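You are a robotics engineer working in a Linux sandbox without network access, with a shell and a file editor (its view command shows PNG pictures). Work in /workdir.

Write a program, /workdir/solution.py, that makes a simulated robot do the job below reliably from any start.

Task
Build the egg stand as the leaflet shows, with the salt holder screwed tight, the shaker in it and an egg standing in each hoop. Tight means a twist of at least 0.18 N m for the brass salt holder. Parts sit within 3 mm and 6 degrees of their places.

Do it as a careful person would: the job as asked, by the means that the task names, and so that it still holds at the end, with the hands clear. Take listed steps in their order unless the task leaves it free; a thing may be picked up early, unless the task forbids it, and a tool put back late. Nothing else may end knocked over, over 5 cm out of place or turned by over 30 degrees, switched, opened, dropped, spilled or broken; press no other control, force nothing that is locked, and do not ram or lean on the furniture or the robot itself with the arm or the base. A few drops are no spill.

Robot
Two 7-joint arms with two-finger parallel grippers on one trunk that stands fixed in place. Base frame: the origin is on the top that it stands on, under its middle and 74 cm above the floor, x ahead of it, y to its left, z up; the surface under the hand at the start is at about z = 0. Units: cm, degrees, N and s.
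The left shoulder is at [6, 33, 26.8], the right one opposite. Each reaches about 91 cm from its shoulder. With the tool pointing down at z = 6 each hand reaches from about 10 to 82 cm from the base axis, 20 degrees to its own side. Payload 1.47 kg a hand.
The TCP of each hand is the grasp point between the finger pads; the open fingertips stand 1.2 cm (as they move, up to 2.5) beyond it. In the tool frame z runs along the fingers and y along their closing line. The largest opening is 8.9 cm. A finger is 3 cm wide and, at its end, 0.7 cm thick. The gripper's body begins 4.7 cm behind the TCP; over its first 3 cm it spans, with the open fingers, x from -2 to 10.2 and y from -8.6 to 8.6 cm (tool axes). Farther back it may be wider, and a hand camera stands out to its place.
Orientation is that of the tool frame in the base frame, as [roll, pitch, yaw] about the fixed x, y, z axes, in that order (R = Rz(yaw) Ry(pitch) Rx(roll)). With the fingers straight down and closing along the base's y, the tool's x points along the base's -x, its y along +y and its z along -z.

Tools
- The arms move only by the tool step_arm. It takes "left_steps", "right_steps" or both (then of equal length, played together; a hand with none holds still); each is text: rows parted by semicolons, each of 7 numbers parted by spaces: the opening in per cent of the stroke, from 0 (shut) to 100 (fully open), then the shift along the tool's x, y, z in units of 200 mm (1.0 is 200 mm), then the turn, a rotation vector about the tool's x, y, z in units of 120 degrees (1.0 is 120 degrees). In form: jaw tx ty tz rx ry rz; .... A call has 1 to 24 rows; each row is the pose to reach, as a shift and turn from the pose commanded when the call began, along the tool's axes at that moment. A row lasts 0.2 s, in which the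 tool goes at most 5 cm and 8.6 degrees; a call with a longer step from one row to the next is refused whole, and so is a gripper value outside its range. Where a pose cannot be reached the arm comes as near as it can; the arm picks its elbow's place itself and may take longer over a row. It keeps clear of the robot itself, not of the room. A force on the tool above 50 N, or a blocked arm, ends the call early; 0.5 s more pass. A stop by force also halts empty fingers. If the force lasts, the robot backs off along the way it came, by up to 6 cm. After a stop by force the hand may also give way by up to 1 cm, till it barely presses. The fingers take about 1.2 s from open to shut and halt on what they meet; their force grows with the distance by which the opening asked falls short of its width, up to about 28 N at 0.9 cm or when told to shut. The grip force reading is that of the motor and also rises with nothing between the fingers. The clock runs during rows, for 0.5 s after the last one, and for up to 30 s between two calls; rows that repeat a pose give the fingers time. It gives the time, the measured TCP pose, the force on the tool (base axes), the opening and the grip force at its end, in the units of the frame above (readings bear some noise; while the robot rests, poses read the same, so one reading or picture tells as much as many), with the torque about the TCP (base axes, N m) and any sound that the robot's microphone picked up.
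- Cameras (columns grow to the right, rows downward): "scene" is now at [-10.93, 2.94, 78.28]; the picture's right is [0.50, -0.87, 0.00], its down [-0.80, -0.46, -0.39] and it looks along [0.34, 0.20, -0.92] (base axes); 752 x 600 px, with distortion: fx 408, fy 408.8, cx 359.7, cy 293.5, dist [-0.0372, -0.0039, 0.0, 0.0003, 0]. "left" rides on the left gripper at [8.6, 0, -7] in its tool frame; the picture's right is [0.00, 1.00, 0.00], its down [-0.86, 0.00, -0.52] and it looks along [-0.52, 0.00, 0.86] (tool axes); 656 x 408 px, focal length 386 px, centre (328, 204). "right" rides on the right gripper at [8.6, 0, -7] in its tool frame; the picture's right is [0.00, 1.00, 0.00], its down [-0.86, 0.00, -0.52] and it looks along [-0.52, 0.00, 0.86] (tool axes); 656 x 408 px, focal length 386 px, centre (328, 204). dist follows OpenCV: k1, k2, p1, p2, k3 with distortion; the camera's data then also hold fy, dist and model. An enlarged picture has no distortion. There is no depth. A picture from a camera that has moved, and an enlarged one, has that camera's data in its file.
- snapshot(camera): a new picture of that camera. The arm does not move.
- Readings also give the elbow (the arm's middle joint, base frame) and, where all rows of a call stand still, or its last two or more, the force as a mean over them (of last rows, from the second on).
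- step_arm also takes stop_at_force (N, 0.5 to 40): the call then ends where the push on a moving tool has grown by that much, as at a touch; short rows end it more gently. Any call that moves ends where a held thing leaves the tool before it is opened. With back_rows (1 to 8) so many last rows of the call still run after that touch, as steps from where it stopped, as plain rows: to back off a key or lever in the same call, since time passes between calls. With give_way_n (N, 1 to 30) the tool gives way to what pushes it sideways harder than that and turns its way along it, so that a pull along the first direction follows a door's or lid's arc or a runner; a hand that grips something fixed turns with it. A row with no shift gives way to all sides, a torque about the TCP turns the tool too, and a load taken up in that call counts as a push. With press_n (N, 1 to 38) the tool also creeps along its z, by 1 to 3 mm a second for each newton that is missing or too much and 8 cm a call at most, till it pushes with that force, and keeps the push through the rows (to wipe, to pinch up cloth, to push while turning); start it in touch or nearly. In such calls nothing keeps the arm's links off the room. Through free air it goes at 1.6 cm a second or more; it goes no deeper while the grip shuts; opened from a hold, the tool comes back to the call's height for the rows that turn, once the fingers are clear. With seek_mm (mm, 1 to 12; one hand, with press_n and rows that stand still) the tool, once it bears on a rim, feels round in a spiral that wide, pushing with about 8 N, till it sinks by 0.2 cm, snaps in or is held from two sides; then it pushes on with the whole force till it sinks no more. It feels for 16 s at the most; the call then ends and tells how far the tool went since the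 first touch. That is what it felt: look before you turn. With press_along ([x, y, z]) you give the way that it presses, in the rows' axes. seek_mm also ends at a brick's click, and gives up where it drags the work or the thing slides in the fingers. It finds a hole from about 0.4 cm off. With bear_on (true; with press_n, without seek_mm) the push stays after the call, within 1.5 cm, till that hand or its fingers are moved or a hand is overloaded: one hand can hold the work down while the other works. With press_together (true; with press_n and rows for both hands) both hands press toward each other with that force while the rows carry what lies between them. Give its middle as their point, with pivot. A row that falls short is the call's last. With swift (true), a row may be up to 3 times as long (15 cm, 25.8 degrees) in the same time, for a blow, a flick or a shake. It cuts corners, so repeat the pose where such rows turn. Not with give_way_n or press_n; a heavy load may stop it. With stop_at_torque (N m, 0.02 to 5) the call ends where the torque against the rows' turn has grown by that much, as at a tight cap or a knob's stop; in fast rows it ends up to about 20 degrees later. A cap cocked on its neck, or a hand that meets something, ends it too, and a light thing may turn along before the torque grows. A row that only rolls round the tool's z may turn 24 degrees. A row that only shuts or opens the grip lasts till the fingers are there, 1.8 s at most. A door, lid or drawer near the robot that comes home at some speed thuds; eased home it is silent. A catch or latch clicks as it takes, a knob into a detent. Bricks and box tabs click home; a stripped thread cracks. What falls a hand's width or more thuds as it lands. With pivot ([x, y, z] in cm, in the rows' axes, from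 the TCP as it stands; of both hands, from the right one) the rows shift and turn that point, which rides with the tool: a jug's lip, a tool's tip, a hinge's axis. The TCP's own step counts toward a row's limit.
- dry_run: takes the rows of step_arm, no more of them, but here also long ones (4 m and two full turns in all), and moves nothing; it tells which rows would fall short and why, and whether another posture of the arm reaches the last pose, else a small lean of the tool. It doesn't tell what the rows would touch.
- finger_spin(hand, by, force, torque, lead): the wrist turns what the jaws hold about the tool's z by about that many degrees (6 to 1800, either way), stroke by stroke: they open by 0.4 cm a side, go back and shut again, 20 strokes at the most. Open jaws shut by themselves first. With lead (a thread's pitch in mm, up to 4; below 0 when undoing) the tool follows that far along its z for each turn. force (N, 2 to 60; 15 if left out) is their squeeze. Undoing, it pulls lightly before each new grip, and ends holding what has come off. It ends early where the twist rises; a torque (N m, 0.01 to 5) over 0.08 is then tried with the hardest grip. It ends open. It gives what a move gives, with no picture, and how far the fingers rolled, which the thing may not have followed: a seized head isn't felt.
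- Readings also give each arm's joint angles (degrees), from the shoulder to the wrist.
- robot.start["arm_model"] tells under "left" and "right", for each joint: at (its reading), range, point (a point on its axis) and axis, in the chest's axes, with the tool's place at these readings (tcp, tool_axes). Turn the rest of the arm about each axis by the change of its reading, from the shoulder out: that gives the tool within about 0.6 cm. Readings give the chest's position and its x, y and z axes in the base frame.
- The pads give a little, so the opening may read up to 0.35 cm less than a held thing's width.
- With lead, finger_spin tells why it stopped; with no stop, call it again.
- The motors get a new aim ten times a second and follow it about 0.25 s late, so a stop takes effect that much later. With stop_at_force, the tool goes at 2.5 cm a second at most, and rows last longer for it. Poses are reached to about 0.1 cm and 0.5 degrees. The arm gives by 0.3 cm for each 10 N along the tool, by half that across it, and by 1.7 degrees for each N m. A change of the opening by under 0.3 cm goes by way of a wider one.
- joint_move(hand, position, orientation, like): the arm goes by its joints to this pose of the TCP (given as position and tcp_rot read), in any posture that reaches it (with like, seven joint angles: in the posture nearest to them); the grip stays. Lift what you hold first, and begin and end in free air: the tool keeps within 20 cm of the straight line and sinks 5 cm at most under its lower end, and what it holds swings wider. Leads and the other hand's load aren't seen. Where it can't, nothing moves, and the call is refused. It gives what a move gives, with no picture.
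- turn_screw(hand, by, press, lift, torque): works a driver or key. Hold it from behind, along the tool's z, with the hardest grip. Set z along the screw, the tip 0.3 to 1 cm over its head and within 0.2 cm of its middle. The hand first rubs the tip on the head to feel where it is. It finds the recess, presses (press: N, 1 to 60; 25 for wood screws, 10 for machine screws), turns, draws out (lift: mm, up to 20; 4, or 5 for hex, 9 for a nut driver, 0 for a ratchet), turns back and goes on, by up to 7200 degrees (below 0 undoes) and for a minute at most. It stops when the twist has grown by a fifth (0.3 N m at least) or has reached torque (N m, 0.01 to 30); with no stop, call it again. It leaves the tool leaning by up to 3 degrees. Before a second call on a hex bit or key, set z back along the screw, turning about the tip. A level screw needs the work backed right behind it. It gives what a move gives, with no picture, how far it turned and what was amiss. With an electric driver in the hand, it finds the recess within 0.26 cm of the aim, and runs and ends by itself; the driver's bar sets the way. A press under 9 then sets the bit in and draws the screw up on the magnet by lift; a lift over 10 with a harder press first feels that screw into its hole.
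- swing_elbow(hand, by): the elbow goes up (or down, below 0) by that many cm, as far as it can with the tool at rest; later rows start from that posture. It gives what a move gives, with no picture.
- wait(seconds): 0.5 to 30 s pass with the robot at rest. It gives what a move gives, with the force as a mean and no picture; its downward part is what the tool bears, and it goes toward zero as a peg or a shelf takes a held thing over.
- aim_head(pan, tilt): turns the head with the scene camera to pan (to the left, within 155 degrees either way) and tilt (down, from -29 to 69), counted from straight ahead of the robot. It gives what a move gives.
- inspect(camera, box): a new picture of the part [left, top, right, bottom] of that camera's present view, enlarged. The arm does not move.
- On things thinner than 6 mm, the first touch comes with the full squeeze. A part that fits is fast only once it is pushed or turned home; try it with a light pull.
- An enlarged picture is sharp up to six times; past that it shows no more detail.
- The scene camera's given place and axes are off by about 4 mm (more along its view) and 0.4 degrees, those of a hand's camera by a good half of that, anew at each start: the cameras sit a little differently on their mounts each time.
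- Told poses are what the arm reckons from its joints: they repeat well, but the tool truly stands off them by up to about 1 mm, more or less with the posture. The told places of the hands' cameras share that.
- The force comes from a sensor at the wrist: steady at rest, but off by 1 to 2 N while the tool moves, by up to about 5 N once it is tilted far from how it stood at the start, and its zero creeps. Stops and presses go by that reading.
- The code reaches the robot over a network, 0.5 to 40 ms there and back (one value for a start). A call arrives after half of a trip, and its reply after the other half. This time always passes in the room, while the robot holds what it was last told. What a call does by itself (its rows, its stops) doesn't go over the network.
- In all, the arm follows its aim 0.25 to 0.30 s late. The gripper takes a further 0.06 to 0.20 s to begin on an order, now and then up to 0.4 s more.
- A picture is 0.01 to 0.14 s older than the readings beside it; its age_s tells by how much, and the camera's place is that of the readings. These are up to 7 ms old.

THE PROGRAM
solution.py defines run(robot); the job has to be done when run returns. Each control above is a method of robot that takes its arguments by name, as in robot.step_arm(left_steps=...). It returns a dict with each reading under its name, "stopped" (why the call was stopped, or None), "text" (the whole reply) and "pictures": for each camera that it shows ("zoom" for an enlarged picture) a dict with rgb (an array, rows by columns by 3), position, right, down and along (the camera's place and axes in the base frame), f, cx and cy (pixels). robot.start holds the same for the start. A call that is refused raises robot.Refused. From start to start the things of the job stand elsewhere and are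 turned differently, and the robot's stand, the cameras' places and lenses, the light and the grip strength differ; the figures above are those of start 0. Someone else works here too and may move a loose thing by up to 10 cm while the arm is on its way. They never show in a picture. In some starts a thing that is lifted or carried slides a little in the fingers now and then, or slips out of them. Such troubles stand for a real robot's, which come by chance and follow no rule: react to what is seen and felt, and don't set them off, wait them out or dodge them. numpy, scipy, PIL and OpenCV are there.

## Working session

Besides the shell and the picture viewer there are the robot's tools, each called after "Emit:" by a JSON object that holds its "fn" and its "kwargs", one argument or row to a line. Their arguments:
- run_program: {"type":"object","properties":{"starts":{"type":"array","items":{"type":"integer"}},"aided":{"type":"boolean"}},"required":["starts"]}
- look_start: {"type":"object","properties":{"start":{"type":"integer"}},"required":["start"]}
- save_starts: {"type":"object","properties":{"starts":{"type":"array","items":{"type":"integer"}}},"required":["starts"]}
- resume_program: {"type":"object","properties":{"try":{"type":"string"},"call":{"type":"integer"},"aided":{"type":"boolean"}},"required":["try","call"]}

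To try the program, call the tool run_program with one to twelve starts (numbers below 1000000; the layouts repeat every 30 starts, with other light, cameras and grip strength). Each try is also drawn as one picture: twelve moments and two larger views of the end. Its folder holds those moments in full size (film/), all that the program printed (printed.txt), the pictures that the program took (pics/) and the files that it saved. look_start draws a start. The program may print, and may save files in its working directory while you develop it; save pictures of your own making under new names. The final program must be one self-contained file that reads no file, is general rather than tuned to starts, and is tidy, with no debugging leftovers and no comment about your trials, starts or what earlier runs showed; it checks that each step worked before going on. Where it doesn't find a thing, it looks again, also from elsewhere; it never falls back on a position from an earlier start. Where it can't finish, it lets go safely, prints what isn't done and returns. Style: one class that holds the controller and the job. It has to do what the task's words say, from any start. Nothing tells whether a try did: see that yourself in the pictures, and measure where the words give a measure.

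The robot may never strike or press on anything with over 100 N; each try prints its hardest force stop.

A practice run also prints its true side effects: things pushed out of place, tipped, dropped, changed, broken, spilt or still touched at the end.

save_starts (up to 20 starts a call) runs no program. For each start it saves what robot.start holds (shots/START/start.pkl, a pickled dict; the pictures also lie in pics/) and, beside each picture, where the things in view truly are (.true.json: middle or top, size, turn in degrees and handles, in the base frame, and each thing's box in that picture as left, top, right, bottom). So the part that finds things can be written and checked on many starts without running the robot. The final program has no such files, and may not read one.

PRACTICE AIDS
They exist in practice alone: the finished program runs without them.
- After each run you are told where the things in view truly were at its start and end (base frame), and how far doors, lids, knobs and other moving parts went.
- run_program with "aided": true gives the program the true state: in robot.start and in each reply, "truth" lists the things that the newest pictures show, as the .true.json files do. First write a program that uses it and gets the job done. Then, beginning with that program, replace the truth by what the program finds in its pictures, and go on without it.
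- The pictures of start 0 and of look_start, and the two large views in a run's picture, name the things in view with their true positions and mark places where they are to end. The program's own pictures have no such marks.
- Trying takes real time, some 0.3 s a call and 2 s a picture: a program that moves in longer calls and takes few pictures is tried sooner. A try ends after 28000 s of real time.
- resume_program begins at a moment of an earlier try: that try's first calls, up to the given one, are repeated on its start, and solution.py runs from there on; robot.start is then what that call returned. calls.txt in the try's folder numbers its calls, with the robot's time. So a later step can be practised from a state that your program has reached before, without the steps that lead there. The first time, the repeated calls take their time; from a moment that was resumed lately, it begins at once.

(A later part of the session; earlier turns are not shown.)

View /workdir/view/a.png

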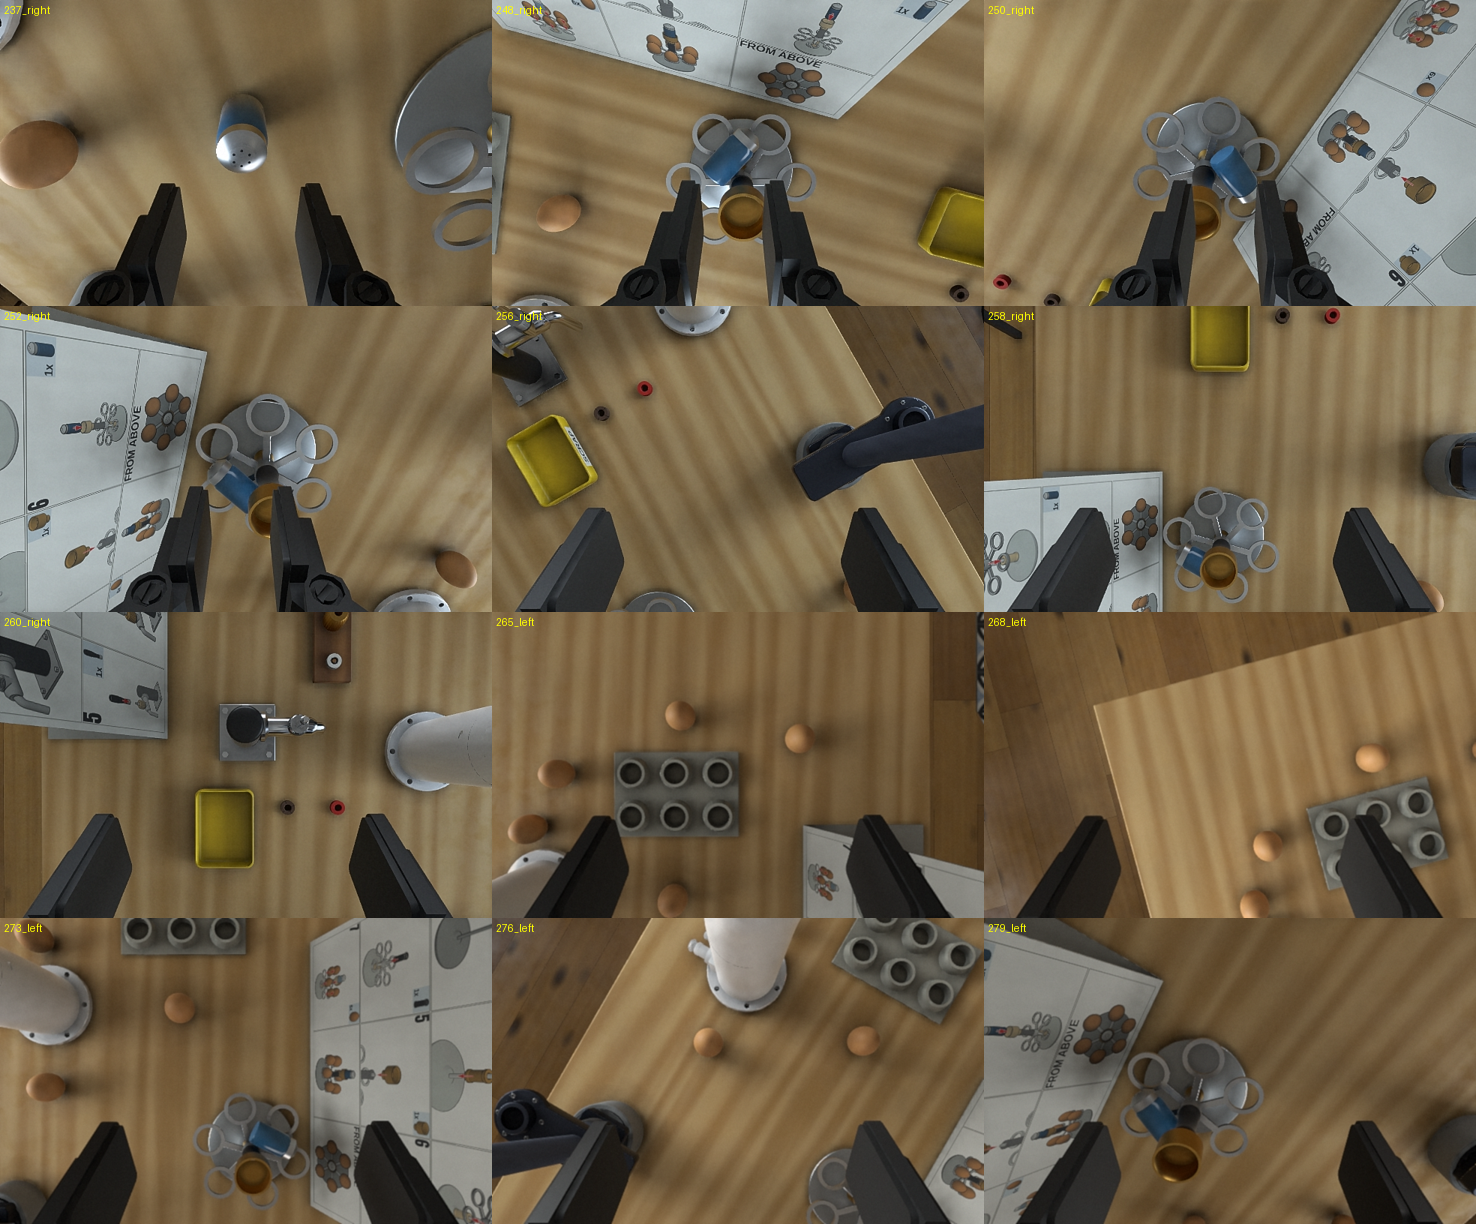

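```bash
cd /workdir && sed -n 420,520p src/i_work.py; sed -n 1,32p src/i_work.py
```

```text
                    self.look_again(kind)
                elif holding:
                    self.put(holding[0])
                else:
                    self.fetch(kind)
            except (RuntimeError, self.robot.Refused) as setback:
                print(f"Setback: {setback}.")
                setbacks += 1
            if self.wanted(kind) < wanted:
                return
            if setbacks > 10:
                break
        raise RuntimeError(f"the {kind} could not be fitted")

    def inspect_stand(self):
        """Looks at the finished stand from all sides, and takes off the list what does not sit well."""
        views = self.views_of(self.stand.origin + 9.0 * UP, 25.0, [-15.0, 0.0], count=4)
        self.find_stand(views)
        for thing in [thing for thing in self.fitted if thing.kind not in ON_ROD]:
            self.fitted = [other for other in self.fitted if other is not thing]
            if not self.confirm(views, thing.kind, thing.origin):
                self.doubt = self.stand.origin

    def let_go(self):
        """Leaves both hands empty and out of the way."""
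        for arm in sorted(self.arms, key=lambda a: a.parked):
            for step in (self.withdraw, self.set_down, self.lay_down, self.withdraw, self.park):
                try:
                    if arm.held is not None or step in (self.withdraw, self.park):
                        step(arm)
                except (RuntimeError, self.robot.Refused) as setback:
                    print(f"Setback: {setback}.")

    def lay_down(self, arm):
        """Lowers the held thing where it is till it rests on something, and lets go."""
        tcp = self.pose(arm)[0]
        arm.way_out = [tcp + 2.0 * UP]
        self.glide(arm, tcp * [1, 1, 0], step=0.3, stop_at_force=4.0)
        self.release(arm)

    def build(self):
        """Does the whole job, and prints how far it got."""
        try:
            self.get_bearings()
            for _ in range(4):
                for kind in SPOTS:
                    while self.wanted(kind):
                        self.install(kind)
                self.inspect_stand()
                if not any(self.wanted(kind) for kind in SPOTS):
                    break
        except (RuntimeError, self.robot.Refused) as reason:
            print(f"Giving up: {reason}.")
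        self.let_go()
        left = [f"{self.wanted(kind)} x {kind}" for kind in SPOTS if self.wanted(kind)]
        print(f"Not fitted: {', '.join(left)}." if left else "The egg stand is built.")


def run(robot):
    EggStandBuilder(robot).build()

    # ------------------------------------------------------------ planning

    def seats(self, kind, leaving=None):
        """The free places on the stand for a part of this kind; that of the part leaving counts as free."""
        taken = [thing.origin for thing in self.on_stand() + self.loose if thing.kind == kind and thing is not leaving]
        seats = [Record(place=self.stand.origin + self.stand.axes @ spot, hover=HOVER[kind], spot=spot)
                 for spot in SPOTS[kind]]
        return [seat for seat in seats if all(np.linalg.norm(seat.place - origin) > 3.0 for origin in taken)]

    def table_seats(self, kind):
        """Some bare places on the table to set a part down on, with room round them and handy for both arms."""
        gaps = [flat_distance(MAP, middle_of(thing)) - PARTS[thing.kind].radius - 3.0 * (thing is self.stand)
                for thing in self.things()]
        room = np.min([self.to_clutter, self.to_tall - 6.0, *gaps], 0) - PARTS[kind].radius
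        handy = (MAP[..., 0] > 16.0) & (MAP[..., 0] < 48.0) & (np.abs(MAP[..., 1]) < 58.0) & (room > 2.0)
        score = handy * (20.0 + room.clip(0, 7.0) - np.abs(MAP[..., 1]) / 8 - np.abs(MAP[..., 0] - 30.0) / 5)
        return [Record(place=place, hover=7.0, spot=None) for _, place in peaks(score, 1.0, 4.0, 5)]

    def rate_placing(self, arm, held, seat):
        """Ways to lower a held thing onto a seat, each from a pose that shows it: paths, tools, costs, postures."""
        held = bearing_frame(held, seat)
        tools = upright_frames(held, bearing(self.stand.axes[:, 0]))
        heights = np.linspace(seat.hover - seat.place[2], 0.0, 6)
        paths = (seat.place - tools @ held.origin)[:, None] + heights[:, None] * UP
        target = np.array([*seat.place[:2], ROD_TOP - 1.0 if seat.hover > ROD_TOP else seat.place[2]])
        paths = np.concatenate([(paths[:, 0] + aimed_shift(paths[:, 0], tools, target))[:, None], paths], 1)
        costs, postures = self.rate(arm, paths, tools, GRIPS[held.kind].width + RELEASE)
        if held.kind == "holder" and seat.spot is not None:
            costs += 5.0 * ramp(roll_room(arm.chain, postures), FIRST_TURN + 15.0, 30.0)
        return paths, tools, costs, postures
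```

```bash
cd /workdir && cat src/d_detect.py
```

```text
# ---------------------------------------------------------------- finding things

LEAFLET_WIDTH, LEAFLET_DEPTH, LEAFLET_HEIGHT, LEAFLET_LEAN = 42.0, 19.3, 26.5, 14.1
SHOULDERS = np.array([[6.0, 33.0, 0.0], [6.0, -33.0, 0.0]])
MAP_CELL = 0.25
MAP = level_grid(np.arange(-14, 76, MAP_CELL), np.arange(-75, 90, MAP_CELL))
COLOUR_OF = {"egg": "shell", "brass stem": "brass", "holder": "brass", "black stem": "dark", "shaker": "steel",
             "foot": "steel", "carrier": "steel"}


def ramp(x, start, end):
    return np.clip((x - start) / (end - start), 0.0, 1.0)


def disc(outer, inner=-1.0):
    """An averaging kernel on the map: a disc or a ring."""
    steps = np.arange(-int(outer / MAP_CELL), int(outer / MAP_CELL) + 1) * MAP_CELL
    radius = np.hypot(*np.meshgrid(steps, steps))
    kernel = ((radius <= outer) & (radius > inner)).astype(np.float32)
    return kernel / kernel.sum()


def chroma(view):
    """Per pixel: log red over green, log green over blue, log green."""
    level = np.log(cv2.GaussianBlur(view.rgb.astype(np.float32), (0, 0), 1.0) + 4)
    return np.stack([level[..., 0] - level[..., 1], level[..., 1] - level[..., 2], level[..., 1]], -1)


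def table_colour(views):
    """The wood's chroma as one camera sees it."""
    points = MAP[::6, ::6].reshape(-1, 3)
    points = points[(points[:, 0] > 0) & (points[:, 0] < 50)]
    seen = np.concatenate([sample(chroma(v), project(v, points[in_sight(v, points)])) for v in views])
    return np.median(seen[seen[:, 1] > np.median(seen[:, 1]) - 0.15], 0)


def paint(view, wood):
    """Adds to a view how much each pixel looks like each material."""
    red, yellow, level = np.moveaxis(chroma(view) - wood.astype(np.float32), -1, 0)
    hue = cv2.GaussianBlur(red - 0.55 * yellow, (0, 0), 1.0)
    plain = (np.abs(hue) < 0.045) & (np.abs(yellow) < 0.18)
    if plain.mean() > 0.2:
        hue -= np.median(hue[plain])
    # Where glare cuts off the red, a pixel may be either wood or shell.
    glare = ramp(cv2.GaussianBlur(view.rgb[..., 0].astype(np.float32), (0, 0), 1.0), 246.0, 252.0)
    table = np.maximum(ramp(np.abs(hue), 0.06, 0.03), glare) * ramp(yellow, -0.22, -0.13) * ramp(yellow, 0.28, 0.16)
    pink = np.maximum(ramp(hue, 0.025, 0.06) * ramp(hue, 0.3, 0.2), 0.45 * glare)
    window = (int(7.4 * view.f / view.eye[2]),) * 2
    weight, weighted = (cv2.blur(m, window) for m in (table + 1e-3, table * level))
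    light = level - weighted / weight
    view.colours = {
        "table": table * ramp(light, -0.9, -0.6),
        "shell": pink * ramp(yellow, -0.25, -0.15) * ramp(light, -1.2, -0.8),
        "brass": ramp(yellow, 0.14, 0.28) * ramp(hue, 0.06, 0.0) * ramp(red - 0.1 * yellow, -0.05, 0.02),
        "steel": ramp(yellow, -0.11, -0.22) * ramp(hue, 0.16, 0.1),
        "dark": ramp(light, -0.25, -0.6) * ramp(yellow, 0.35, 0.15) * ramp(hue, 0.15, 0.09)}


def leaflet_corners(leaflet):
    section = [(0, 0), (LEAFLET_DEPTH, 0), (LEAFLET_LEAN, LEAFLET_HEIGHT)]
    corners = [(back, side * LEAFLET_WIDTH / 2, z) for back, z in section for side in (1, -1)]
    return leaflet.origin + np.array(corners) @ leaflet.axes.T


def seen_map(view, colour, z, leaflet=None):
    """One material's share over the map at height z, and where the view shows that map."""
    points = MAP + z * UP
    coarse = in_sight(view, points[::2, ::2]).astype(np.uint8)
    valid = cv2.resize(coarse, MAP.shape[1::-1], interpolation=cv2.INTER_NEAREST) > 0
    pixels = project(view, points)
    if leaflet is not None:
        corners = leaflet_corners(leaflet)
        if np.all((corners - view.eye) @ view.axes[:, 2] > 1.0):
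            cover = np.zeros(view.size[::-1], np.float32)
            cv2.fillConvexPoly(cover, cv2.convexHull(project(view, corners).astype(np.int32)), 1.0)
            valid &= sample(cover, pixels) < 0.5
        back, side, _ = np.moveaxis((points - leaflet.origin) @ leaflet.axes, -1, 0)
        valid &= (back < 0) | (np.abs(side) > LEAFLET_WIDTH / 2)
    return sample(view.colours[colour], pixels) * valid, valid


def peaks(score, least, apart, most):
    """The highest places of a score over the map, as (score, place)."""
    top = (score >= ndimage.maximum_filter(score, int(2 * apart / MAP_CELL) + 1)) & (score > least)
    found = []
    for value, place in sorted(zip(score[top], MAP[top]), key=lambda item: -item[0]):
        if len(found) < most and all(flat_distance(place, other) > apart for _, other in found):
            found.append((float(value), place))
    return found


def on_robot(places):
    near_arm = flat_distance(places[..., None, :], SHOULDERS).min(-1) < 6.5
    return near_arm | (flat_distance(places, np.zeros(3)) < 5.2)


def pooled_map(views, colour, z, leaflet=None):
    shares, valid = (np.array(a) for a in zip(*(seen_map(view, colour, z, leaflet) for view in views)))
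    return (shares.sum(0) / valid.sum(0).clip(1)).astype(np.float32), valid.any(0)


def bare_table(views):
    """Where any view shows the table's wood, and where any view looks at all."""
    shares, valid = (np.array(a) for a in zip(*(seen_map(view, "table", 0.0) for view in views)))
    return shares.max(0), valid.any(0)


def find_leaflet(views, near):
    """The leaflet nearest to a place, found by its lower front edge and two ends."""
    bare, seen = bare_table(views)
    signed = ((0.5 - bare) * seen).astype(np.float32)
    steps = np.arange(-100, 101) * MAP_CELL
    grid = level_grid(steps, steps)
    best = (0.0, None)
    for yaw in np.arange(-20.0, 21.0, 2.0):
        back, side, _ = np.moveaxis(grid @ turn(yaw * UP), -1, 0)
        inside = (back > 0) & (back < 3) & (np.abs(side) < LEAFLET_WIDTH / 2)
        around = (back > -2) & (back < 3) & (np.abs(side) < LEAFLET_WIDTH / 2 + 2) & ~inside
        score = cv2.filter2D(signed, -1, (inside / inside.sum() - around / around.sum()).astype(np.float32))
        for value, place in peaks(score * (flat_distance(MAP, near) < 42), 0.5, 10.0, 1):
            if value > best[0]:
                best = (value, Record(origin=place, axes=turn(yaw * UP)))
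    return best[1]


def candidates(views, kind, leaflet):
    """Places on the table where the colours suggest a part of this kind, each with a yaw."""
    part, colour = PARTS[kind], COLOUR_OF[kind]
    if kind == "foot":
        share, _ = pooled_map(views, colour, 0.5, leaflet)
        score = cv2.filter2D(share, -1, disc(6.4)) - cv2.filter2D(share, -1, disc(8.2, 7.1))
        return [(place, 0.0) for _, place in peaks(score * ~on_robot(MAP), 0.35, 6.0, 3)]
    if kind == "carrier":
        share, _ = pooled_map(views, colour, HOOP_HEIGHT, leaflet)
        hoop = cv2.filter2D(share, -1, disc(HOOP_OUTER, HOOP_INNER)) - cv2.filter2D(share, -1, disc(1.3))
        yaws = np.arange(0.0, 60.0, 3.0)
        scores = np.array([np.mean([np.roll(hoop, -np.round(p[:2] / MAP_CELL).astype(int), (0, 1))
                                    for p in HOOP_PLACES @ turn(yaw * UP).T], 0) for yaw in yaws])
        return [(place, yaws[scores[(slice(None), *map_cell(place))].argmax()])
                for _, place in peaks(scores.max(0), 0.15, 6.0, 2)]
    found = []
    for view in views:
        share, valid = seen_map(view, colour, part.height / 2, leaflet)
        score = (cv2.filter2D(share, -1, disc(0.9 * part.radius))
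                 - cv2.filter2D(share, -1, disc(2 * part.radius + 0.8, 1.4 * part.radius + 0.4)))
        found += peaks(score * valid * ~on_robot(MAP), 0.3, part.radius, 8 if kind == "egg" else 4)
    places = []
    for _, place in sorted(found, key=lambda item: -item[0]):
        if all(flat_distance(place, other) > 0.8 * part.radius for other in places):
            places.append(place)
    return [(place, 0.0) for place in places[:20 if kind == "egg" else 8]]


def map_cell(places):
    cells = np.round((places[..., :2] - MAP[0, 0, :2]) / MAP_CELL).astype(int)
    return tuple(np.moveaxis(cells.clip(0, np.array(MAP.shape[:2]) - 1), -1, 0))


def middle_of(thing):
    return thing.origin + thing.axes[:, 2] * PARTS[thing.kind].height / 2


def tilt_of(thing):
    return float(angle_between(thing.axes[:, 2], UP))


def outline(thing, eye, count=32):
    """Points all round a thing's outline as seen from eye, and the outward direction at each."""
    r, h = PARTS[thing.kind].bodies[0].profile.T
    ways = heading(np.arange(25) * 15.0 + 7.0) @ shortest_turn(UP, middle_of(thing) - eye).T
    local = ways @ thing.axes
    corner = np.argmax(np.outer(flat_distance(local, np.zeros(3)), r) + np.outer(local[:, 2], h), 1)
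    points = thing.origin + (unit(local * [1, 1, 0]) * r[corner, None] + UP * h[corner, None]) @ thing.axes.T
    gone = np.append(0.0, np.cumsum(np.linalg.norm(np.diff(points + 0.4 * ways, axis=0), axis=1)))
    even = np.linspace(0.0, gone[-1], count, endpoint=False)
    return (np.stack([np.interp(even, gone, column) for column in a.T], 1) for a in (points, ways))


def probes(view, thing):
    """Pixels inside a thing's outline and pixels just outside it; None if it is mostly out of sight."""
    if thing.kind == "carrier":
        ring, tops = heading(np.arange(12) * 30.0), HOOP_PLACES[:, None] + HOOP_HEIGHT * UP
        inner, outer = (thing.origin + (tops + radius * ring).reshape(-1, 3) @ thing.axes.T
                        for radius in ((HOOP_INNER + HOOP_OUTER) / 2, HOOP_INNER - 0.6))
    else:
        points, ways = outline(thing, view.eye)
        inner, outer = np.concatenate([points - 0.35 * ways, (points[::2] + points.mean(0)) / 2]), points + 0.45 * ways
    shown = [in_sight(view, points) for points in (inner, outer)]
    if shown[0].mean() < (0.2 if len(view.blocked_by) else 0.5) or shown[1].mean() < 0.2:
        return None
    return project(view, inner[shown[0]]), project(view, outer[shown[1]])


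def likeness(views, thing, shifts=np.zeros((1, 3)), apart=True):
    """How well the colours bear a thing out (0 to 1), for each shift of it; apart, they must end at its outline."""
    scores = []
    for view in views:
        pixels, share = probes(view, thing), view.colours[COLOUR_OF[thing.kind]]
        if pixels is not None:
            moves = (project(view, middle_of(thing) + shifts) - project(view, middle_of(thing)))[:, None]
            inside, around = (sample(share, p + moves).mean(1) for p in pixels)
            scores.append(inside - apart * around)
    return np.mean(scores, 0).clip(0) if scores else np.zeros(len(shifts))


def moved(thing, shift=np.zeros(3), twist=np.zeros(3)):
    """A thing turned about its middle by a rotation vector, and shifted."""
    middle, rotation = middle_of(thing), turn(twist)
    origin = middle + shift + rotation @ (thing.origin - middle)
    return Record(**{**vars(thing), "origin": origin, "axes": rotation @ thing.axes})


def flipped(thing):
    return moved(thing, twist=180.0 * thing.axes[:, 0])


def resting_poses(kind, place, yaw):
    """The ways a part can rest with its middle over a place: standing first, then lying or upside down."""
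    part = PARTS[kind]
    poses = [(turn(yaw * UP), part.height / 2)]
    if kind not in ("foot", "carrier"):
        ways = np.arange(0.0, 180.0 if "stem" in kind else 360.0, 30.0)
        leans = [(93.0 if kind == "egg" else 90.0, part.radius)] + [HOLDER_ON_NECK] * (kind == "holder")
        poses += [(turn(way * UP) @ turn([0.0, lean, 0.0]), z) for way in ways for lean, z in leans]
    if kind == "holder":
        poses.append((turn([180.0, 0.0, 0.0]), part.height / 2))
    return [Record(kind=kind, origin=np.array([*place[:2], z]) - axes[:, 2] * part.height / 2, axes=axes)
            for axes, z in poses]


def settle(views, thing, reach, free=False):
    """Fits a resting thing to the views and scores it; it keeps its height and lean unless free."""
    part = PARTS[thing.kind]
    spin = 10.0 if thing.kind == "carrier" or 5.0 < tilt_of(thing) < 175.0 else 0.0
    spread = [1.0, 1.0, 0.5, 20.0, 20.0, 20.0] if free else [1.0, 1.0, 0.08, 0.0, 0.0, spin]
    origin, axes, support = fit_shape(views, part.bodies, thing.origin, thing.axes, spread, reach,
                                      pivot=part.height / 2)
    seen = Record(kind=thing.kind, origin=origin, axes=axes, support=support, studied=False)
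    seen.score = math.sqrt(support) * float(likeness(views, seen)[0])
    return seen


def locate(views, poses, span=1.5):
    """The best fit among some poses of a part, each slid over the table by up to span; None if none shows."""
    steps = np.linspace(-span, span, 13)
    shifts = np.stack(np.meshgrid(steps, steps, [0.0]), -1).reshape(-1, 3)
    scores = np.array([likeness(views, pose, shifts) for pose in poses])
    scores[0] += 0.05
    order = [i for i in np.argsort(-scores.max(1))[:3] if scores[i].max() > max(0.3, scores.max() - 0.15)]
    fits = {i: settle(views, moved(poses[i], shifts[scores[i].argmax()]), 0.2 + span / 6) for i in order}
    return fits[max(fits, key=lambda i: fits[i].score + 0.05 * (i == 0))] if fits else None


def examine(views, thing):
    """The pose of a thing that may lean any way, from close views."""
    leans = [np.eye(3)] + [turn(way * UP) @ turn([0.0, lean, 0.0])
                           for lean in (35.0, 65.0, 90.0, 120.0, 150.0) for way in range(0, 360, 45)]
    middle, half = middle_of(thing), PARTS[thing.kind].height / 2
    poses = [thing] + [Record(kind=thing.kind, origin=middle - half * axes[:, 2], axes=axes) for axes in leans]
    shifts = np.stack(np.meshgrid(*[np.linspace(-1.2, 1.2, 7)] * 3), -1).reshape(-1, 3)
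    scores = np.array([likeness(views, pose, shifts) for pose in poses])
    starts = [thing] + [moved(poses[i], shifts[scores[i].argmax()]) for i in np.argsort(-scores.max(1))[:3]]
    best = max((settle(views, pose, 0.6, free=True) for pose in starts), key=lambda fit: fit.score)
    if thing.kind != "carrier":
        both = [settle(views, pose, 0.3, free=True) for pose in (best, flipped(best))]
        best = max(both, key=lambda fit: sum(settle([view], fit, 0.15, free=True).score for view in views))
    return flipped(best) if "stem" in thing.kind and tilt_of(best) > 90.0 else best


def blank_out(view, things):
    """Takes some things' pixels out of a view's colours."""
    for thing in things:
        points, ways = outline(thing, view.eye)
        if np.all((points - view.eye) @ view.axes[:, 2] > 1.0):
            for share in view.colours.values():
                cv2.fillConvexPoly(share, project(view, points + 0.3 * ways).astype(np.int32), 0.0)


def recognise(views, kind, place, yaw):
    """The best resting pose of this kind of part near a place; None if the views deny it."""
    poses, showing, denials = resting_poses(kind, place, yaw), [], 0
    for view in views:
        pixels = probes(view, poses[0])
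        if pixels is not None:
            share, table = (sample(view.colours[colour], pixels[0]).mean() for colour in (COLOUR_OF[kind], "table"))
            showing += [(share, view)] * bool(share > 0.25)
            denials += table > 0.85 and share < 0.1
    if denials >= len(showing):
        return None
    return locate([view for _, view in sorted(showing, key=lambda item: -item[0])[:3]], poses)


def overlap(a, b):
    """Whether two sightings claim the same room."""
    room = sum(min(PARTS[thing.kind].radius, 2.2) for thing in (a, b))
    return flat_distance(middle_of(a), middle_of(b)) < 0.8 * room


def find_things(views, kinds, leaflet):
    """All likely parts of these kinds in painted views, the surest first. Those far from the leaflet count less."""
    found = [recognise(views, kind, place, yaw) for kind in kinds for place, yaw in candidates(views, kind, leaflet)]
    found, things = [thing for thing in found if thing is not None], []
    for thing in found if leaflet is not None else ():
        thing.score *= ramp(abs((middle_of(thing) - leaflet.origin) @ leaflet.axes[:, 1]), 62.0, 48.0)
    for thing in sorted(found, key=lambda thing: -thing.score):
        if thing.score > 0.25 and not any(overlap(thing, other) for other in things):
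            things.append(thing)
    return things
```

```bash
cd /workdir && sed -n 1,119p src/h_look.py; echo ......; sed -n 175,300p src/h_look.py
```

```text
    # ------------------------------------------------------------ looking

    def picture(self, arm, around=None, radius=0.0):
        """A new picture of a hand's camera, enlarged to radius around a place if one is given."""
        tcp, tool = self.pose(arm)
        if around is None:
            picture = self.robot.snapshot(camera=arm.name)["pictures"][arm.name]
        else:
            camera = Record(eye=tcp + tool @ CAMERA_PLACE, axes=tool @ CAMERA_AXES, f=CAMERA_FOCAL,
                            centre=CAMERA_SIZE / 2)
            share = 2 * radius * CAMERA_FOCAL / np.linalg.norm(around - camera.eye) / CAMERA_SIZE[1]
            size = CAMERA_SIZE * np.clip(share, 0.25, 1.0)
            corner = np.clip(project(camera, around) - size / 2, 0, CAMERA_SIZE - size)
            box = [int(round(v)) for v in (*corner, *corner + size)]
            picture = self.robot.inspect(camera=arm.name, box=box)["pictures"]["zoom"]
        view = make_view(picture, tcp, tool, float(self.reading(arm, "width")), arm.mount)
        view.arm = arm
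        if arm.wood is not None:
            paint(view, arm.wood)
        return view

    def clear_picture(self, arm, *zoom):
        """A new picture, without what lies behind the held thing."""
        view = self.picture(arm, *zoom)
        return view if arm.held is None else past(view, thing_balls(from_frame(arm.held, view.tcp, view.tool)))

    def views_of(self, target, distance, tilts, count=3, arms=None, radius=None):
        """Pictures of a place from several sides, enlarged to radius if one is given."""
        tools = tool_axes(*(a.ravel() for a in np.meshgrid(np.arange(0.0, 360.0, 15.0), tilts)))
        ways, views = tools @ CAMERA_AXES[:, 2], []
        tcps = target - distance * ways - tools @ CAMERA_PLACE
        lines = target - ways[:, None] * np.linspace(6.0, distance, 10)[:, None]
        lines = np.concatenate([lines, np.full((*lines.shape[:2], 1), 0.8)], -1)
        for arm in arms or sorted(self.arms, key=lambda a: a.parked):
            if len(views) >= min(count, 2) or self.other(arm).held is not None:
                break
            self.park(self.other(arm))
            hidden = self.room_gap(arm, lines) < 0.0
            while len(views) < count:
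                apart = np.min([np.full(len(ways), 50.0)] + [angle_between(ways, target - v.eye) for v in views], 0)
                costs = np.where(apart < 12.0, np.inf, (50.0 - apart) / 5 + 5 * hidden)
                if self.reach_any(arm, tcps, tools, costs) is None:
                    break
                views.append(self.clear_picture(arm, *(() if radius is None else (target, radius))))
        if not views and distance > 40.0:
            raise RuntimeError("no hand can look at the place")
        return views or self.views_of(target, distance + 11.0, [0.0, 15.0, 31.0, 50.0], count, arms, radius)

    def overview(self):
        """Pictures of the whole table from above, from other places each time."""
        views, aside = [], 7.0 * heading(137.0 * self.surveys) * (self.surveys > 0)
        self.surveys += 1
        for arm in sorted(self.arms, key=lambda a: a.parked):
            self.park(self.other(arm))
            if arm.opening < FULL_OPENING:
                self.set_jaws(arm, FULL_OPENING)
            taken = []
            for x, y, yaw in SURVEY[arm.name]:
                tools = tool_axes(yaw + np.array([0.0, 15.0, -15.0]), 31.0)
                tcps = aside + [x, y, SURVEY_HEIGHT] - tools @ CAMERA_PLACE
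                if self.reach_any(arm, tcps, tools, np.array([0, 3, 3])) is not None:
                    taken.append(self.picture(arm))
            if arm.wood is None and taken:
                arm.wood = table_colour(taken)
                for view in taken:
                    paint(view, arm.wood)
            views += taken
        return views

    def get_bearings(self):
        """Finds the foot and the leaflet, maps the table, puts the cameras right and notes the parts."""
        for arm in self.arms:
            self.glide(arm, self.pose(arm)[0] * [1, 1, 0] + 40.0 * UP, step=4.0)
            arm.rest = self.reading(arm, "joint angles")
        views, feet = [], []
        while self.leaflet is None:
            if self.surveys == 3:
                raise RuntimeError("the foot and its leaflet are not to be seen")
            views += self.overview()
            feet = [foot for foot in find_things(views, ["foot"], None) if foot.score > 0.55]
            self.leaflet = find_leaflet(views, feet[0].origin) if feet else None
        self.stand = feet[0]
        self.note_things(views)
        self.map_table(views)
        for arm in sorted(self.arms, key=lambda a: a.parked):
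            self.calibrate(arm)
        for view in views:
            set_mount(view, view.arm.mount)
        self.note_things(views)
        if self.unseen():
            self.survey(views)

    def calibrate(self, arm):
        """Finds how a hand's camera sits on its mount, from pictures of the foot all round."""
        for _ in range(3):
            views = self.views_of(self.stand.origin + 11.7 * UP, 16.7, [0.0], arms=[arm])
            origin, support = self.stand.origin, 0.0
            for reach in (1.5, 0.4):
                origin, _, support = fit_shape(views, PARTS["foot"].bodies, origin, self.stand.axes,
                                               [1, 1, 0.02, 0, 0, 0], reach, mount=arm.mount)
            if support > 0.7 and len(views) > 1:
                self.stand.origin = origin
                return
            arm.mount[:] = 0.0
            self.find_stand(self.views_of(self.stand.origin, 40.0, [15.0, 31.0], arms=[arm]))
        print(f"The {arm.name} camera could not be checked against the foot.")

    def map_table(self, views):
        """Notes where other things stand on the table; those away from the job's parts are taken to be tall."""
        bare, seen = bare_table(views)
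        covered = (bare < 0.5) | ~seen
        self.to_clutter = MAP_CELL * ndimage.distance_transform_edt(
            ~ndimage.binary_opening(covered & ~self.near_parts(1.5), iterations=2))
        back, side, _ = np.moveaxis((MAP - self.leaflet.origin) @ self.leaflet.axes, -1, 0)
        covered &= (back < -3.0) | (np.abs(side) > LEAFLET_WIDTH / 2 + 12.0)
        covered &= flat_distance(MAP[..., None, :], np.vstack([SHOULDERS, np.zeros(3)])).min(-1) > 13.0
        self.tall = covered & (MAP[..., 0] > -6.0)
        self.clear_tall()
......
            self.clear_tall()
            if self.unseen():
                self.survey()

    def stand_bodies(self):
        """The foot and all that is on it, as bodies in the foot's frame."""
        return PARTS["foot"].bodies + [Record(**{**vars(body), "at": body.at + thing.origin})
                                       for thing in self.fitted for body in PARTS[thing.kind].bodies]

    def fit_stand(self, views, origin):
        """Notes how the stand stands near origin, if the views bear it out; tells whether they do."""
        bodies, spin = self.stand_bodies(), 3.0 * (self.wanted("carrier") == 0)
        spread, origin = [0.3, 0.3, 0.08, 0, 0, spin], origin * [1, 1, 0]
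        fit = fit_shape(views, bodies, origin, self.stand.axes, spread, 0.35)
        if fit[2] < 0.65:
            twists = np.arange(-27.0, 30.0, 6.0)[:, None] * UP if spin else [np.zeros(3)]
            moved_fit = search_shape(views, bodies, origin, self.stand.axes, twists, 1.5, spread)
            fit = max(fit, moved_fit, key=lambda f: f[2])
        if fit[2] > 0.45:
            self.stand.origin, self.stand.axes = fit[:2]
        return fit[2] > 0.45

    def find_stand(self, views):
        """Finds the stand in views from some way off, even if it has been moved; tells whether it did."""
        views = sorted(views, key=lambda view: angle_between(self.stand.origin - view.eye, view.axes[:, 2]))[:3]
        self.stand_found = self.fit_stand(views, self.stand.origin)
        for view in views:
            if not self.stand_found:
                shift, _ = best_shift(view, PARTS["foot"].bodies[:1], self.stand.origin, self.stand.axes, 11.0)
                self.stand_found = self.fit_stand(views, on_level(view, project(view, self.stand.origin) + shift, 0.0))
        return self.stand_found

    def check_stand(self, arm, view):
        """Makes sure that the stand is about where it was: in a close view, or else by a look from around it."""
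        view = past(view, thing_balls(from_frame(arm.held, view.tcp, view.tool)))
        if not (self.fit_stand([view], self.stand.origin) or (self.stand_found and arm.puts > 1)):
            self.doubt = self.stand.origin
            raise RuntimeError("the stand does not show where it was")

    def check_grip(self, arm, view):
        """Finds how the held thing sits in the fingers now; tells whether the view shows it."""
        fit = fit_in_hand(view, from_frame(arm.held, view.tcp, view.tool))
        if fit[2] > 0.4:
            arm.held = in_frame(Record(kind=arm.held.kind, origin=fit[0], axes=fit[1]), view.tcp, view.tool)
        return fit[2] > 0.4

    def check_height(self, arm, view):
        """Finds how high a held part is that the rod keeps from moving any other way."""
        held = from_frame(arm.held, view.tcp, view.tool)
        shape, spread = ([view], PARTS[held.kind].bodies, held.origin, held.axes), [0.03, 0.03, 0.3, 0, 0, 0]
        fit, slid = fit_shape(*shape, spread, 0.3), search_shape(*shape, [np.zeros(3)], 1.0, spread)
        fit = slid if slid[2] > fit[2] + 0.03 else fit
        if fit[2] > 0.5:
            arm.held.origin = arm.held.origin + (fit[0][2] - held.origin[2]) * view.tool[2]

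    def review(self, views, kind, spot):
        """Looks for a part at a spot of the stand and notes it as fitted, or as loose if it sits badly."""
        due = Record(kind=kind, origin=self.stand.origin + self.stand.axes @ spot, axes=self.stand.axes)
        hiding = [] if kind in ON_ROD else [thing for thing in self.on_stand() if thing.kind not in ON_ROD[:2]]
        views = [past(view, [ball for thing in hiding for ball in thing_balls(thing)]) for view in views]
        bodies = PARTS[kind].bodies
        lean = {"egg": 8.0, "shaker": 2.0, "holder": 2.0}.get(kind, 0.0)
        spread = [0.15, 0.15, 0.3, lean, lean, 3.0 * (kind == "carrier")]
        fit = fit_shape(views, bodies, due.origin, due.axes, spread, 0.5, pivot=2.0)
        if kind == "carrier" and fit[2] < 0.65:
            twists = np.arange(-27.0, 30.0, 6.0)[:, None] * UP
            fit = max(fit, search_shape(views, bodies, due.origin, due.axes, twists, 0.3, spread), key=lambda f: f[2])
        seen = Record(kind=kind, origin=fit[0], axes=fit[1], support=fit[2], studied=len(views) > 1)
        seen.score = math.sqrt(seen.support) * float(likeness(views, seen, apart=False)[0])
        shows = seen.score > 0.4 and seen.support > (0.75 if kind == "egg" and len(views) == 1 else 0.4)
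        sits = np.linalg.norm(middle_of(seen) - middle_of(due)) < 0.3 and tilt_of(seen) < 4.0
        if shows and sits and (kind != "holder" or self.tight):
            if kind == "carrier":
                self.stand.axes = seen.axes
            self.fitted.append(Record(kind=kind, origin=spot, axes=np.eye(3)))
        elif shows and kind in ("egg", "shaker", "holder"):
            self.loose.append(seen)
        return seen
```

```bash
cd /workdir && cat src/e_motion.py
```

```text
# ---------------------------------------------------------------- the arms

FULL_OPENING = 8.89
SIDE = {"left": 1.0, "right": -1.0}
WRIST_BACK = 24.7


def arm_chain(model, chest):
    axes = unit(np.array(model["axis"], float))
    low, high = np.array(model["range"], float).T
    return Record(at=np.array(model["at"], float), low=low, high=high, points=np.array(model["point"]) + chest,
                  axes=axes, cross=np.array([np.cross(np.eye(3), a) for a in axes]),
                  tcp=np.array(model["tcp"]) + chest,
                  tool=Rotation.from_matrix(np.array(model["tool_axes"]).T).as_matrix())


def forward(chain, postures):
    """TCP, tool axes, joint points and joint axes for each row of joint angles."""
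    change = np.radians(np.atleast_2d(postures) - chain.at)[..., None, None]
    rot, shift = np.tile(np.eye(3), (len(change), 1, 1)), np.zeros((len(change), 3))
    points, axes = [], []
    for j, k in enumerate(chain.cross):
        points.append(rot @ chain.points[j] + shift)
        axes.append(rot @ chain.axes[j])
        rot = rot @ (np.eye(3) + np.sin(change[:, j]) * k + (1 - np.cos(change[:, j])) * (k @ k))
        shift = points[-1] - rot @ chain.points[j]
    return rot @ chain.tcp + shift, rot @ chain.tool, np.stack(points, 1), np.stack(axes, 1)


def inverse(chain, tcp, tool, seeds, rounds=30):
    """Joint angles for each pose, the third joint kept as in its seed; and whether they reach it."""
    q, free = np.array(np.atleast_2d(seeds), float), [0, 1, 3, 4, 5, 6]
    for _ in range(rounds):
        place, axes, points, hinges = forward(chain, q)
        twist = Rotation.from_matrix(tool @ axes.transpose(0, 2, 1)).as_rotvec()
        miss = np.concatenate([tcp - place, 20 * twist], 1)
        slope = np.concatenate([np.cross(hinges, place[:, None] - points), 20 * hinges], 2)[:, free]
        step = np.linalg.solve(slope @ slope.transpose(0, 2, 1) + 2 * np.eye(6), slope @ miss[..., None])[..., 0]
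        q[:, free] += np.degrees(step * np.minimum(1, 0.4 / np.abs(step).max(1).clip(1e-9))[:, None])
    return q, np.linalg.norm(miss, axis=1) < 0.1


def postures_for(chain, tcp, tool, swivel):
    """Elbow-up postures for these poses, with the upper arm rolled by swivel."""
    wrist = tcp - WRIST_BACK * tool[:, :, 2]
    out = bearing(wrist - chain.points[0])
    seeds = np.tile([0.0, 0.0, 0.0, 110.0, 0.0, 70.0, 0.0], (len(tcp), 1))
    sense = np.sign(chain.axes[0, 2])
    seeds[:, 0], seeds[:, 2] = sense * out - swivel, swivel
    seeds[:, 6] = -sense * wrap(bearing(tool[:, :, 1]) + 90 - out)
    q, reached = inverse(chain, tcp, tool, seeds)
    q[:, [0, 4, 6]] = wrap(q[:, [0, 4, 6]])
    return q, reached


def shifted_postures(chain, posture, shifts):
    """Postures with the tool shifted (outward from the shoulder, sideways, up), and whether each can be used."""
    tcp, tool, _, _ = forward(chain, posture)
    places = tcp + shifts @ turn(bearing(tcp[0] - chain.points[0]) * UP).T
    postures, reached = inverse(chain, places, tool.repeat(len(places), 0), np.tile(posture, (len(places), 1)))
    handy = (places[:, 0] > -12.0) & (places[:, 0] < 62.0) & (places[:, 2] < 62.0) & (tool[0, 2, 2] < -0.3)
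    return postures, reached & handy & (joint_room(chain, postures) > 2.0)


def joint_room(chain, postures):
    return np.minimum(postures - chain.low, chain.high - postures).min(-1)


def roll_room(chain, postures):
    """How far the last joint can still turn the tool about its z, the way that tightens."""
    last = postures[..., 6]
    return chain.high[6] - last if chain.axes[6] @ chain.tool[:, 2] > 0 else last - chain.low[6]


# Balls (x, y, z, radius in the tool frame) that cover the gripper's body, its camera and the box opposite.
BODY_BALLS = np.array(
    [(x, y, -6.2, 1.6) for x in (-0.7, 1.2) for y in (-3.8, -1.3, 1.3, 3.8)]
    + [(0.2, y, -9.3, 3.1) for y in (-2.4, 0.0, 2.4)] + [(0.0, y, -12.8, 3.9) for y in (-1.3, 1.3)]
    + [(0.0, 0.0, -17.5, 4.6), (0.0, 0.0, -22.5, 5.0), (0.0, -4.8, -15.5, 1.5)]
    + [(9.1, 0.0, -8.0, 2.0), (7.0, 0.0, -9.8, 1.1), (5.2, 0.0, -11.0, 1.1)]
    + [(-4.6, y, z, 1.75) for y in (-1.1, 1.1) for z in (-9.3, -11.2)])


def hand_balls(width):
    """Balls that cover the whole hand at this opening."""
    tip, gap = fingertip(width), width / 2
    balls = []
    for side in (1, -1):
        balls += [(x, side * (gap + 0.35), tip - z, 0.37) for x in (-1.25, 0, 1.25) for z in (0.37, 1.2, 2.3, 3.5)]
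        balls += [(x, side * (gap + 0.75), tip - z, 0.68) for x in (-0.3, 0.3) for z in (1.55, 2.6)]
        balls += [(x, side * (gap + 1.0), tip - 4.5, 1.1) for x in (-0.6, 0.6)]
        balls += [(0, side * (gap + 2.6), tip - 6.0, 1.1), (0, side * (gap + 3.6), tip - 7.4, 1.4)]
    return np.concatenate([balls, BODY_BALLS])


def placed(balls, tcp, tool):
    """Balls given in the tool frame, for each of many tool poses."""
    centres = tcp[:, None] + balls[:, :3] @ tool.transpose(0, 2, 1)
    return np.concatenate([centres, np.broadcast_to(balls[:, 3:], centres.shape[:2] + (1,))], -1)


def link_balls(points):
    """Balls that cover an arm from the shoulder (the first) to the wrist (the last)."""
    shoulder, upper, elbow, wrist = (points[:, j] for j in (1, 2, 3, 5))
    chain = [(shoulder, 9.5), (0.6 * shoulder + 0.4 * upper, 7.0), (0.3 * shoulder + 0.7 * upper, 6.5), (elbow, 9.5)]
    chain += [(elbow + t * (wrist - elbow), 7.5) for t in (0.25, 0.5, 0.75)] + [(wrist, 7.0)]
    return np.stack([np.concatenate([p, np.full((len(p), 1), r)], 1) for p, r in chain], 1)


def gap_between(a, b):
    """Least distance between two sets of balls, for each pose."""
    apart = np.linalg.norm(a[:, :, None, :3] - b[:, None, :, :3], axis=-1)
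    return (apart - a[:, :, None, 3] - b[:, None, :, 3]).min((1, 2))


# ---------------------------------------------------------------- what stands in the way

def column(place, radius, top, bottom=-5.0, rounding=0.0):
    return (place[0], place[1], radius, bottom, top, rounding)


def robot_columns():
    """The mast that carries the scene camera, and the arms' bases with the room that the robot keeps round them."""
    mast = [column((0.0, 0.0), 5.0, 4.8), column((0.0, 0.0), 4.6, 7.5), column((0.0, 0.0), 3.6, 12.0),
            column((5.0, 0.0), 3.2, 12.0, 9.0), column((6.8, 1.3), 1.7, 12.0, 9.0), column((6.8, -1.3), 1.7, 12.0, 9.0),
            column((-7.5, 0.0), 4.5, 14.0, 8.5)]
    mast += [column((1.0 - 0.155 * z, 0.0), 3.2, z + 8, z) for z in range(12, 70, 8)]
    bases = [column(place + [x, 0, 0], *shape) for place in SHOULDERS
             for x, *shape in ((0.0, 6.4, 1.5), (-0.3, 6.4, 22.0), (1.7, 6.9, 12.8, -1.0, 6.9), (-7.0, 3.8, 8.0))]
    return mast + bases


def thing_columns(thing):
    part, z = PARTS[thing.kind], thing.origin[2]
    if thing.kind == "foot":
        steps = ((6.75, 1.0), (5.2, 1.6), (3.2, 2.2), (0.4, ROD_TOP))
        return [column(thing.origin, radius, z + top) for radius, top in steps]
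    if thing.kind == "carrier":
        hoops = [column(p, HOOP_OUTER, z + HOOP_HEIGHT, z - 0.5) for p in thing.origin + HOOP_PLACES @ thing.axes.T]
        return [column(thing.origin, 1.3, z + part.height)] + hoops
    if thing.kind == "egg":
        return [column(p, r, p[2] + r, p[2] - r if z > 3.0 else -5.0, r) for *p, r in thing_balls(thing)]
    if tilt_of(thing) < 10.0:
        return [column(thing.origin, part.radius, z + part.height)]
    return [column(p, r, p[2] + r, rounding=r / 2) for *p, r in thing_balls(thing)]


def thing_balls(thing):
    """Balls that about cover a part."""
    part = PARTS[thing.kind]
    if thing.kind == "carrier":
        balls = [(*place, HOOP_OUTER) for place in HOOP_PLACES] + [(0, 0, 0.9, 1.6)]
    elif thing.kind == "egg":
        balls = [(0, 0, 2.3, 2.25), (0, 0, 3.85, 1.85)]
    else:
        balls = [(0, 0, t * part.height, 1.1 * part.radius) for t in (0.2, 0.5, 0.8)]
    return placed(np.array(balls, float), thing.origin[None], thing.axes[None])[0]


def column_gap(balls, columns):
    """Least distance from the balls of each pose to upright, rounded cylinders."""
    least = np.full(len(balls), 99.0)
    low, high = (balls[..., :3] - balls[..., 3:]).min((0, 1)) - 4, (balls[..., :3] + balls[..., 3:]).max((0, 1)) + 4
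    for x, y, radius, bottom, top, rounding in columns:
        if top < low[2] or not (low[0] - radius < x < high[0] + radius and low[1] - radius < y < high[1] + radius):
            continue
        out = np.hypot(balls[..., 0] - x, balls[..., 1] - y) - radius + rounding
        over = np.maximum(balls[..., 2] - top, bottom - balls[..., 2]) + rounding
        gap = np.hypot(out.clip(0), over.clip(0)) + np.minimum(np.maximum(out, over), 0) - rounding
        least = np.minimum(least, (gap - balls[..., 3]).min(1))
    return least


def leaflet_gap(balls, leaflet):
    """Least distance from the balls of each pose to the leaflet, a wedge behind its lower front edge."""
    back, side, z = np.moveaxis((balls[..., :3] - leaflet.origin) @ leaflet.axes, -1, 0)
    face = (z * LEAFLET_LEAN - back * LEAFLET_HEIGHT) / math.hypot(LEAFLET_LEAN, LEAFLET_HEIGHT)
    section = np.maximum(np.maximum(face, -back), np.maximum(z - LEAFLET_HEIGHT, back - LEAFLET_DEPTH))
    beside = np.abs(side) - LEAFLET_WIDTH / 2
    gap = np.hypot(section.clip(0), beside.clip(0)) + np.minimum(np.maximum(section, beside), 0)
    return (gap - balls[..., 3]).min(1)


# ---------------------------------------------------------------- grips

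# at: the grip's height on the part; width: the part's there; clear: how far the fingers stay above its
# underside; squeeze: by how much the opening asked falls short of the width.
GRIPS = {
    "brass stem": Record(at=2.2, width=2.4, clear=0.6, squeeze=0.8),
    "carrier": Record(at=1.4, width=2.6, clear=0.75, squeeze=1.0),
    "black stem": Record(at=3.0, width=2.4, clear=0.6, squeeze=0.8),
    "holder": Record(at=2.5, width=4.1, clear=1.3, squeeze=0.8),
    "shaker": Record(at=3.6, width=3.2, clear=2.4, squeeze=0.6),
    "egg": Record(at=2.65, width=4.4, clear=1.3, squeeze=0.45),
}
OVERLAP, PAD_HALF, RELEASE = 1.0, 1.6, 0.7
OPENINGS = ((1.6, 0.0), (0.8, 1.5))     # how much wider than a part the fingers may come in, and at what cost
TILTS = (-30.0, -15.0, 0.0, 15.0, 30.0, 45.0, 60.0)
SHUT, SHOVE = 0.3, 7.0                  # the fingers' opening for a push, and how far a thing is pushed


def grip_frames(thing):
    """The tool frames in which the fingers can close on a thing."""
    axis = thing.axes[:, 2]
    yaws, tilts = bearing(axis) + np.arange(0.0, 360.0, 15.0), TILTS
    if thing.kind == "carrier":
        yaws, tilts = bearing(thing.axes[:, 0]) + np.arange(30.0, 360.0, 60.0), (-8.0, 0.0, 8.0)
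    tools = tool_axes(*(a.ravel() for a in np.meshgrid(yaws, tilts)))
    return tools[np.abs(tools[:, :, 1] @ axis) < (0.4 if thing.kind == "egg" else 0.15)]


def grip_places(thing, tools):
    """The TCP for each tool frame that grips a thing."""
    grip, axis = GRIPS[thing.kind], thing.axes[:, 2]
    ends = thing.origin + grip.at * axis + OVERLAP * tools[:, :, 2]
    for way, least in ((axis, axis @ thing.origin + grip.clear), (UP, 0.25)):
        lowest = ends @ way - PAD_HALF * np.abs(tools[:, :, 0] @ way)
        ends = ends + (least - lowest).clip(0)[:, None] * way
    return ends - fingertip(grip.width) * tools[:, :, 2]


def approach_paths(tcps, tools, rise=6.5):
    """Ways in to grips: along the fingers, and the last bit straight down."""
    near, back = tcps + 1.5 * UP, tools[:, :, 2] * (rise / np.minimum(tools[:, 2:, 2], -0.7))
    return np.stack([near + back, near + back * 2 / 3, near + back / 3, near, tcps], 1)


def shove_paths(thing, ways):
    """Paths on which the shut fingers push a thing along some ways: paths, tool frames and the number of each way."""
    index, yaws, tilts = (a.ravel() for a in np.meshgrid(np.arange(len(ways)), np.arange(0.0, 360.0, 30.0), TILTS))
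    tools, ways, middle = tool_axes(bearing(ways[index]) + yaws, tilts), ways[index], middle_of(thing)
    ends, balls = middle + OVERLAP * tools[:, :, 2], thing_balls(thing)
    ends += (0.3 + PAD_HALF * np.abs(tools[:, 2, 0]) - ends[:, 2]).clip(0)[:, None] * UP
    behind = (balls[:, 3] - ways @ (balls[:, :3] - middle).T).max(1) + 2.0 + np.abs(np.sum(ways * tools[:, :, 0], 1))
    starts = ends - fingertip(SHUT) * tools[:, :, 2] - behind[:, None] * ways
    pushes = starts[:, None] + np.linspace(0.0, SHOVE + 1.0, 6)[1:, None] * ways[:, None]
    clear = gap_between(placed(hand_balls(SHUT), starts, tools), balls[None]) > 0.5
    return np.concatenate([approach_paths(starts, tools), pushes], 1)[clear], tools[clear], index[clear]


def in_frame(thing, origin, axes):
    """A thing's pose as seen from a frame."""
    return Record(kind=thing.kind, origin=axes.T @ (thing.origin - origin), axes=axes.T @ thing.axes)


def from_frame(thing, origin, axes):
    return Record(kind=thing.kind, origin=origin + axes @ thing.origin, axes=axes @ thing.axes)


def fit_in_hand(view, held):
    """Fits a gripped thing to its hand's view; the poorer the fit, the wider the search for how it has slid."""
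    bodies, frame = PARTS[held.kind].bodies, (view.tool, GRIPS[held.kind].at)
    pitch, spin = 0.5 if held.kind == "egg" else 2.0, 3.0 * (held.kind == "carrier")
    spins = np.outer(np.arange(-24.0, 25.0, 6.0) if spin else [0.0], held.axes[:, 2])
    rolls = np.outer([-16.0, -8.0, 0.0, 8.0, 16.0], view.tool[:, 0])
    pitches = np.outer([-22.0, -14.0, -7.0, 7.0, 14.0, 22.0], view.tool[:, 1])
    slides = np.array([[0.0, 0.0, 1.4], [1.0, 0.0, 0.7], [-1.0, 0.0, 0.7]]) @ view.tool.T

    def wider(fit, enough, margin, twists, shifts=(0.0,), roll=0.7):
        if fit[2] >= enough:
            return fit
        spread = [0.4, 0.15, 0.4, roll, pitch, spin]
        best = max((search_shape([view], bodies, held.origin + shift, held.axes, twists, 1.0, spread, *frame)
                    for shift in shifts), key=lambda found: found[2])
        return best if best[2] > fit[2] + margin else fit

    fit = fit_shape([view], bodies, held.origin, held.axes, [0.2, 0.15, 0.15, 0.7, pitch, spin], 0.3, *frame)
    fit = wider(fit, 0.85, 0.03, spins)
    if held.kind == "egg":
        fit = wider(fit, 0.8, 0.2, rolls, roll=5.0)
    fit = wider(fit, 0.65, max(0.2, 0.65 - fit[2]), spins, slides)
    return wider(fit, 0.55, 0.2, pitches)


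def aimed_shift(tcps, tools, target):
    """The level shift, of 5 cm at most, that brings a target to the middle of the hand camera's view."""
    eyes, along = tcps + tools @ CAMERA_PLACE, tools @ CAMERA_AXES[:, 2]
    shift = target - eyes - along * (target[2] - eyes[:, 2:]) / np.minimum(along[:, 2:], -0.1)
    return unit(shift * [1, 1, 0]) * np.minimum(flat_distance(shift, np.zeros(3)), 5.0)[:, None]


def upright_frames(held, yaw):
    """The tool frames that hold a gripped thing upright."""
    level = tool_axes(yaw)
    tool = shortest_turn(level @ held.axes[:, 2], UP) @ level
    return turn(np.arange(0.0, 360.0, 15.0)[:, None] * UP) @ tool


def steepness(held):
    """The angle between a gripped thing's axis and the way back along the fingers."""
    return float(angle_between(held.axes[:, 2], -UP))


def can_stand(held):
    """Whether a gripped thing can be stood on the table with the hand clear of it."""
    return steepness(held) < 65.0


def bearing_frame(held, seat):
    """The frame on which a gripped thing will rest on a seat: its own, or on the table perhaps one on its side."""
    if seat.spot is not None or can_stand(held):
        return held
    up = unit(np.cross(held.axes[:, 2], np.cross(held.axes[:, 2], UP + [1e-3, 0.0, 0.0])))
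    return Record(kind=held.kind, origin=middle_of(held) - PARTS[held.kind].radius * up, axes=shortest_turn(UP, up))


def on_rod(thing, stand):
    return flat_distance(thing.origin, stand.origin) < 0.8 and 1.5 < thing.origin[2] < ROD_TOP


def grip_suits(held):
    """Whether a part can go on the stand in this grip; the holder must lie along the axis that the wrist turns."""
    if held.kind == "holder":
        return steepness(held) < 3.5 and flat_distance(held.origin, np.zeros(3)) < 0.3
    return steepness(held) < 100.0
```

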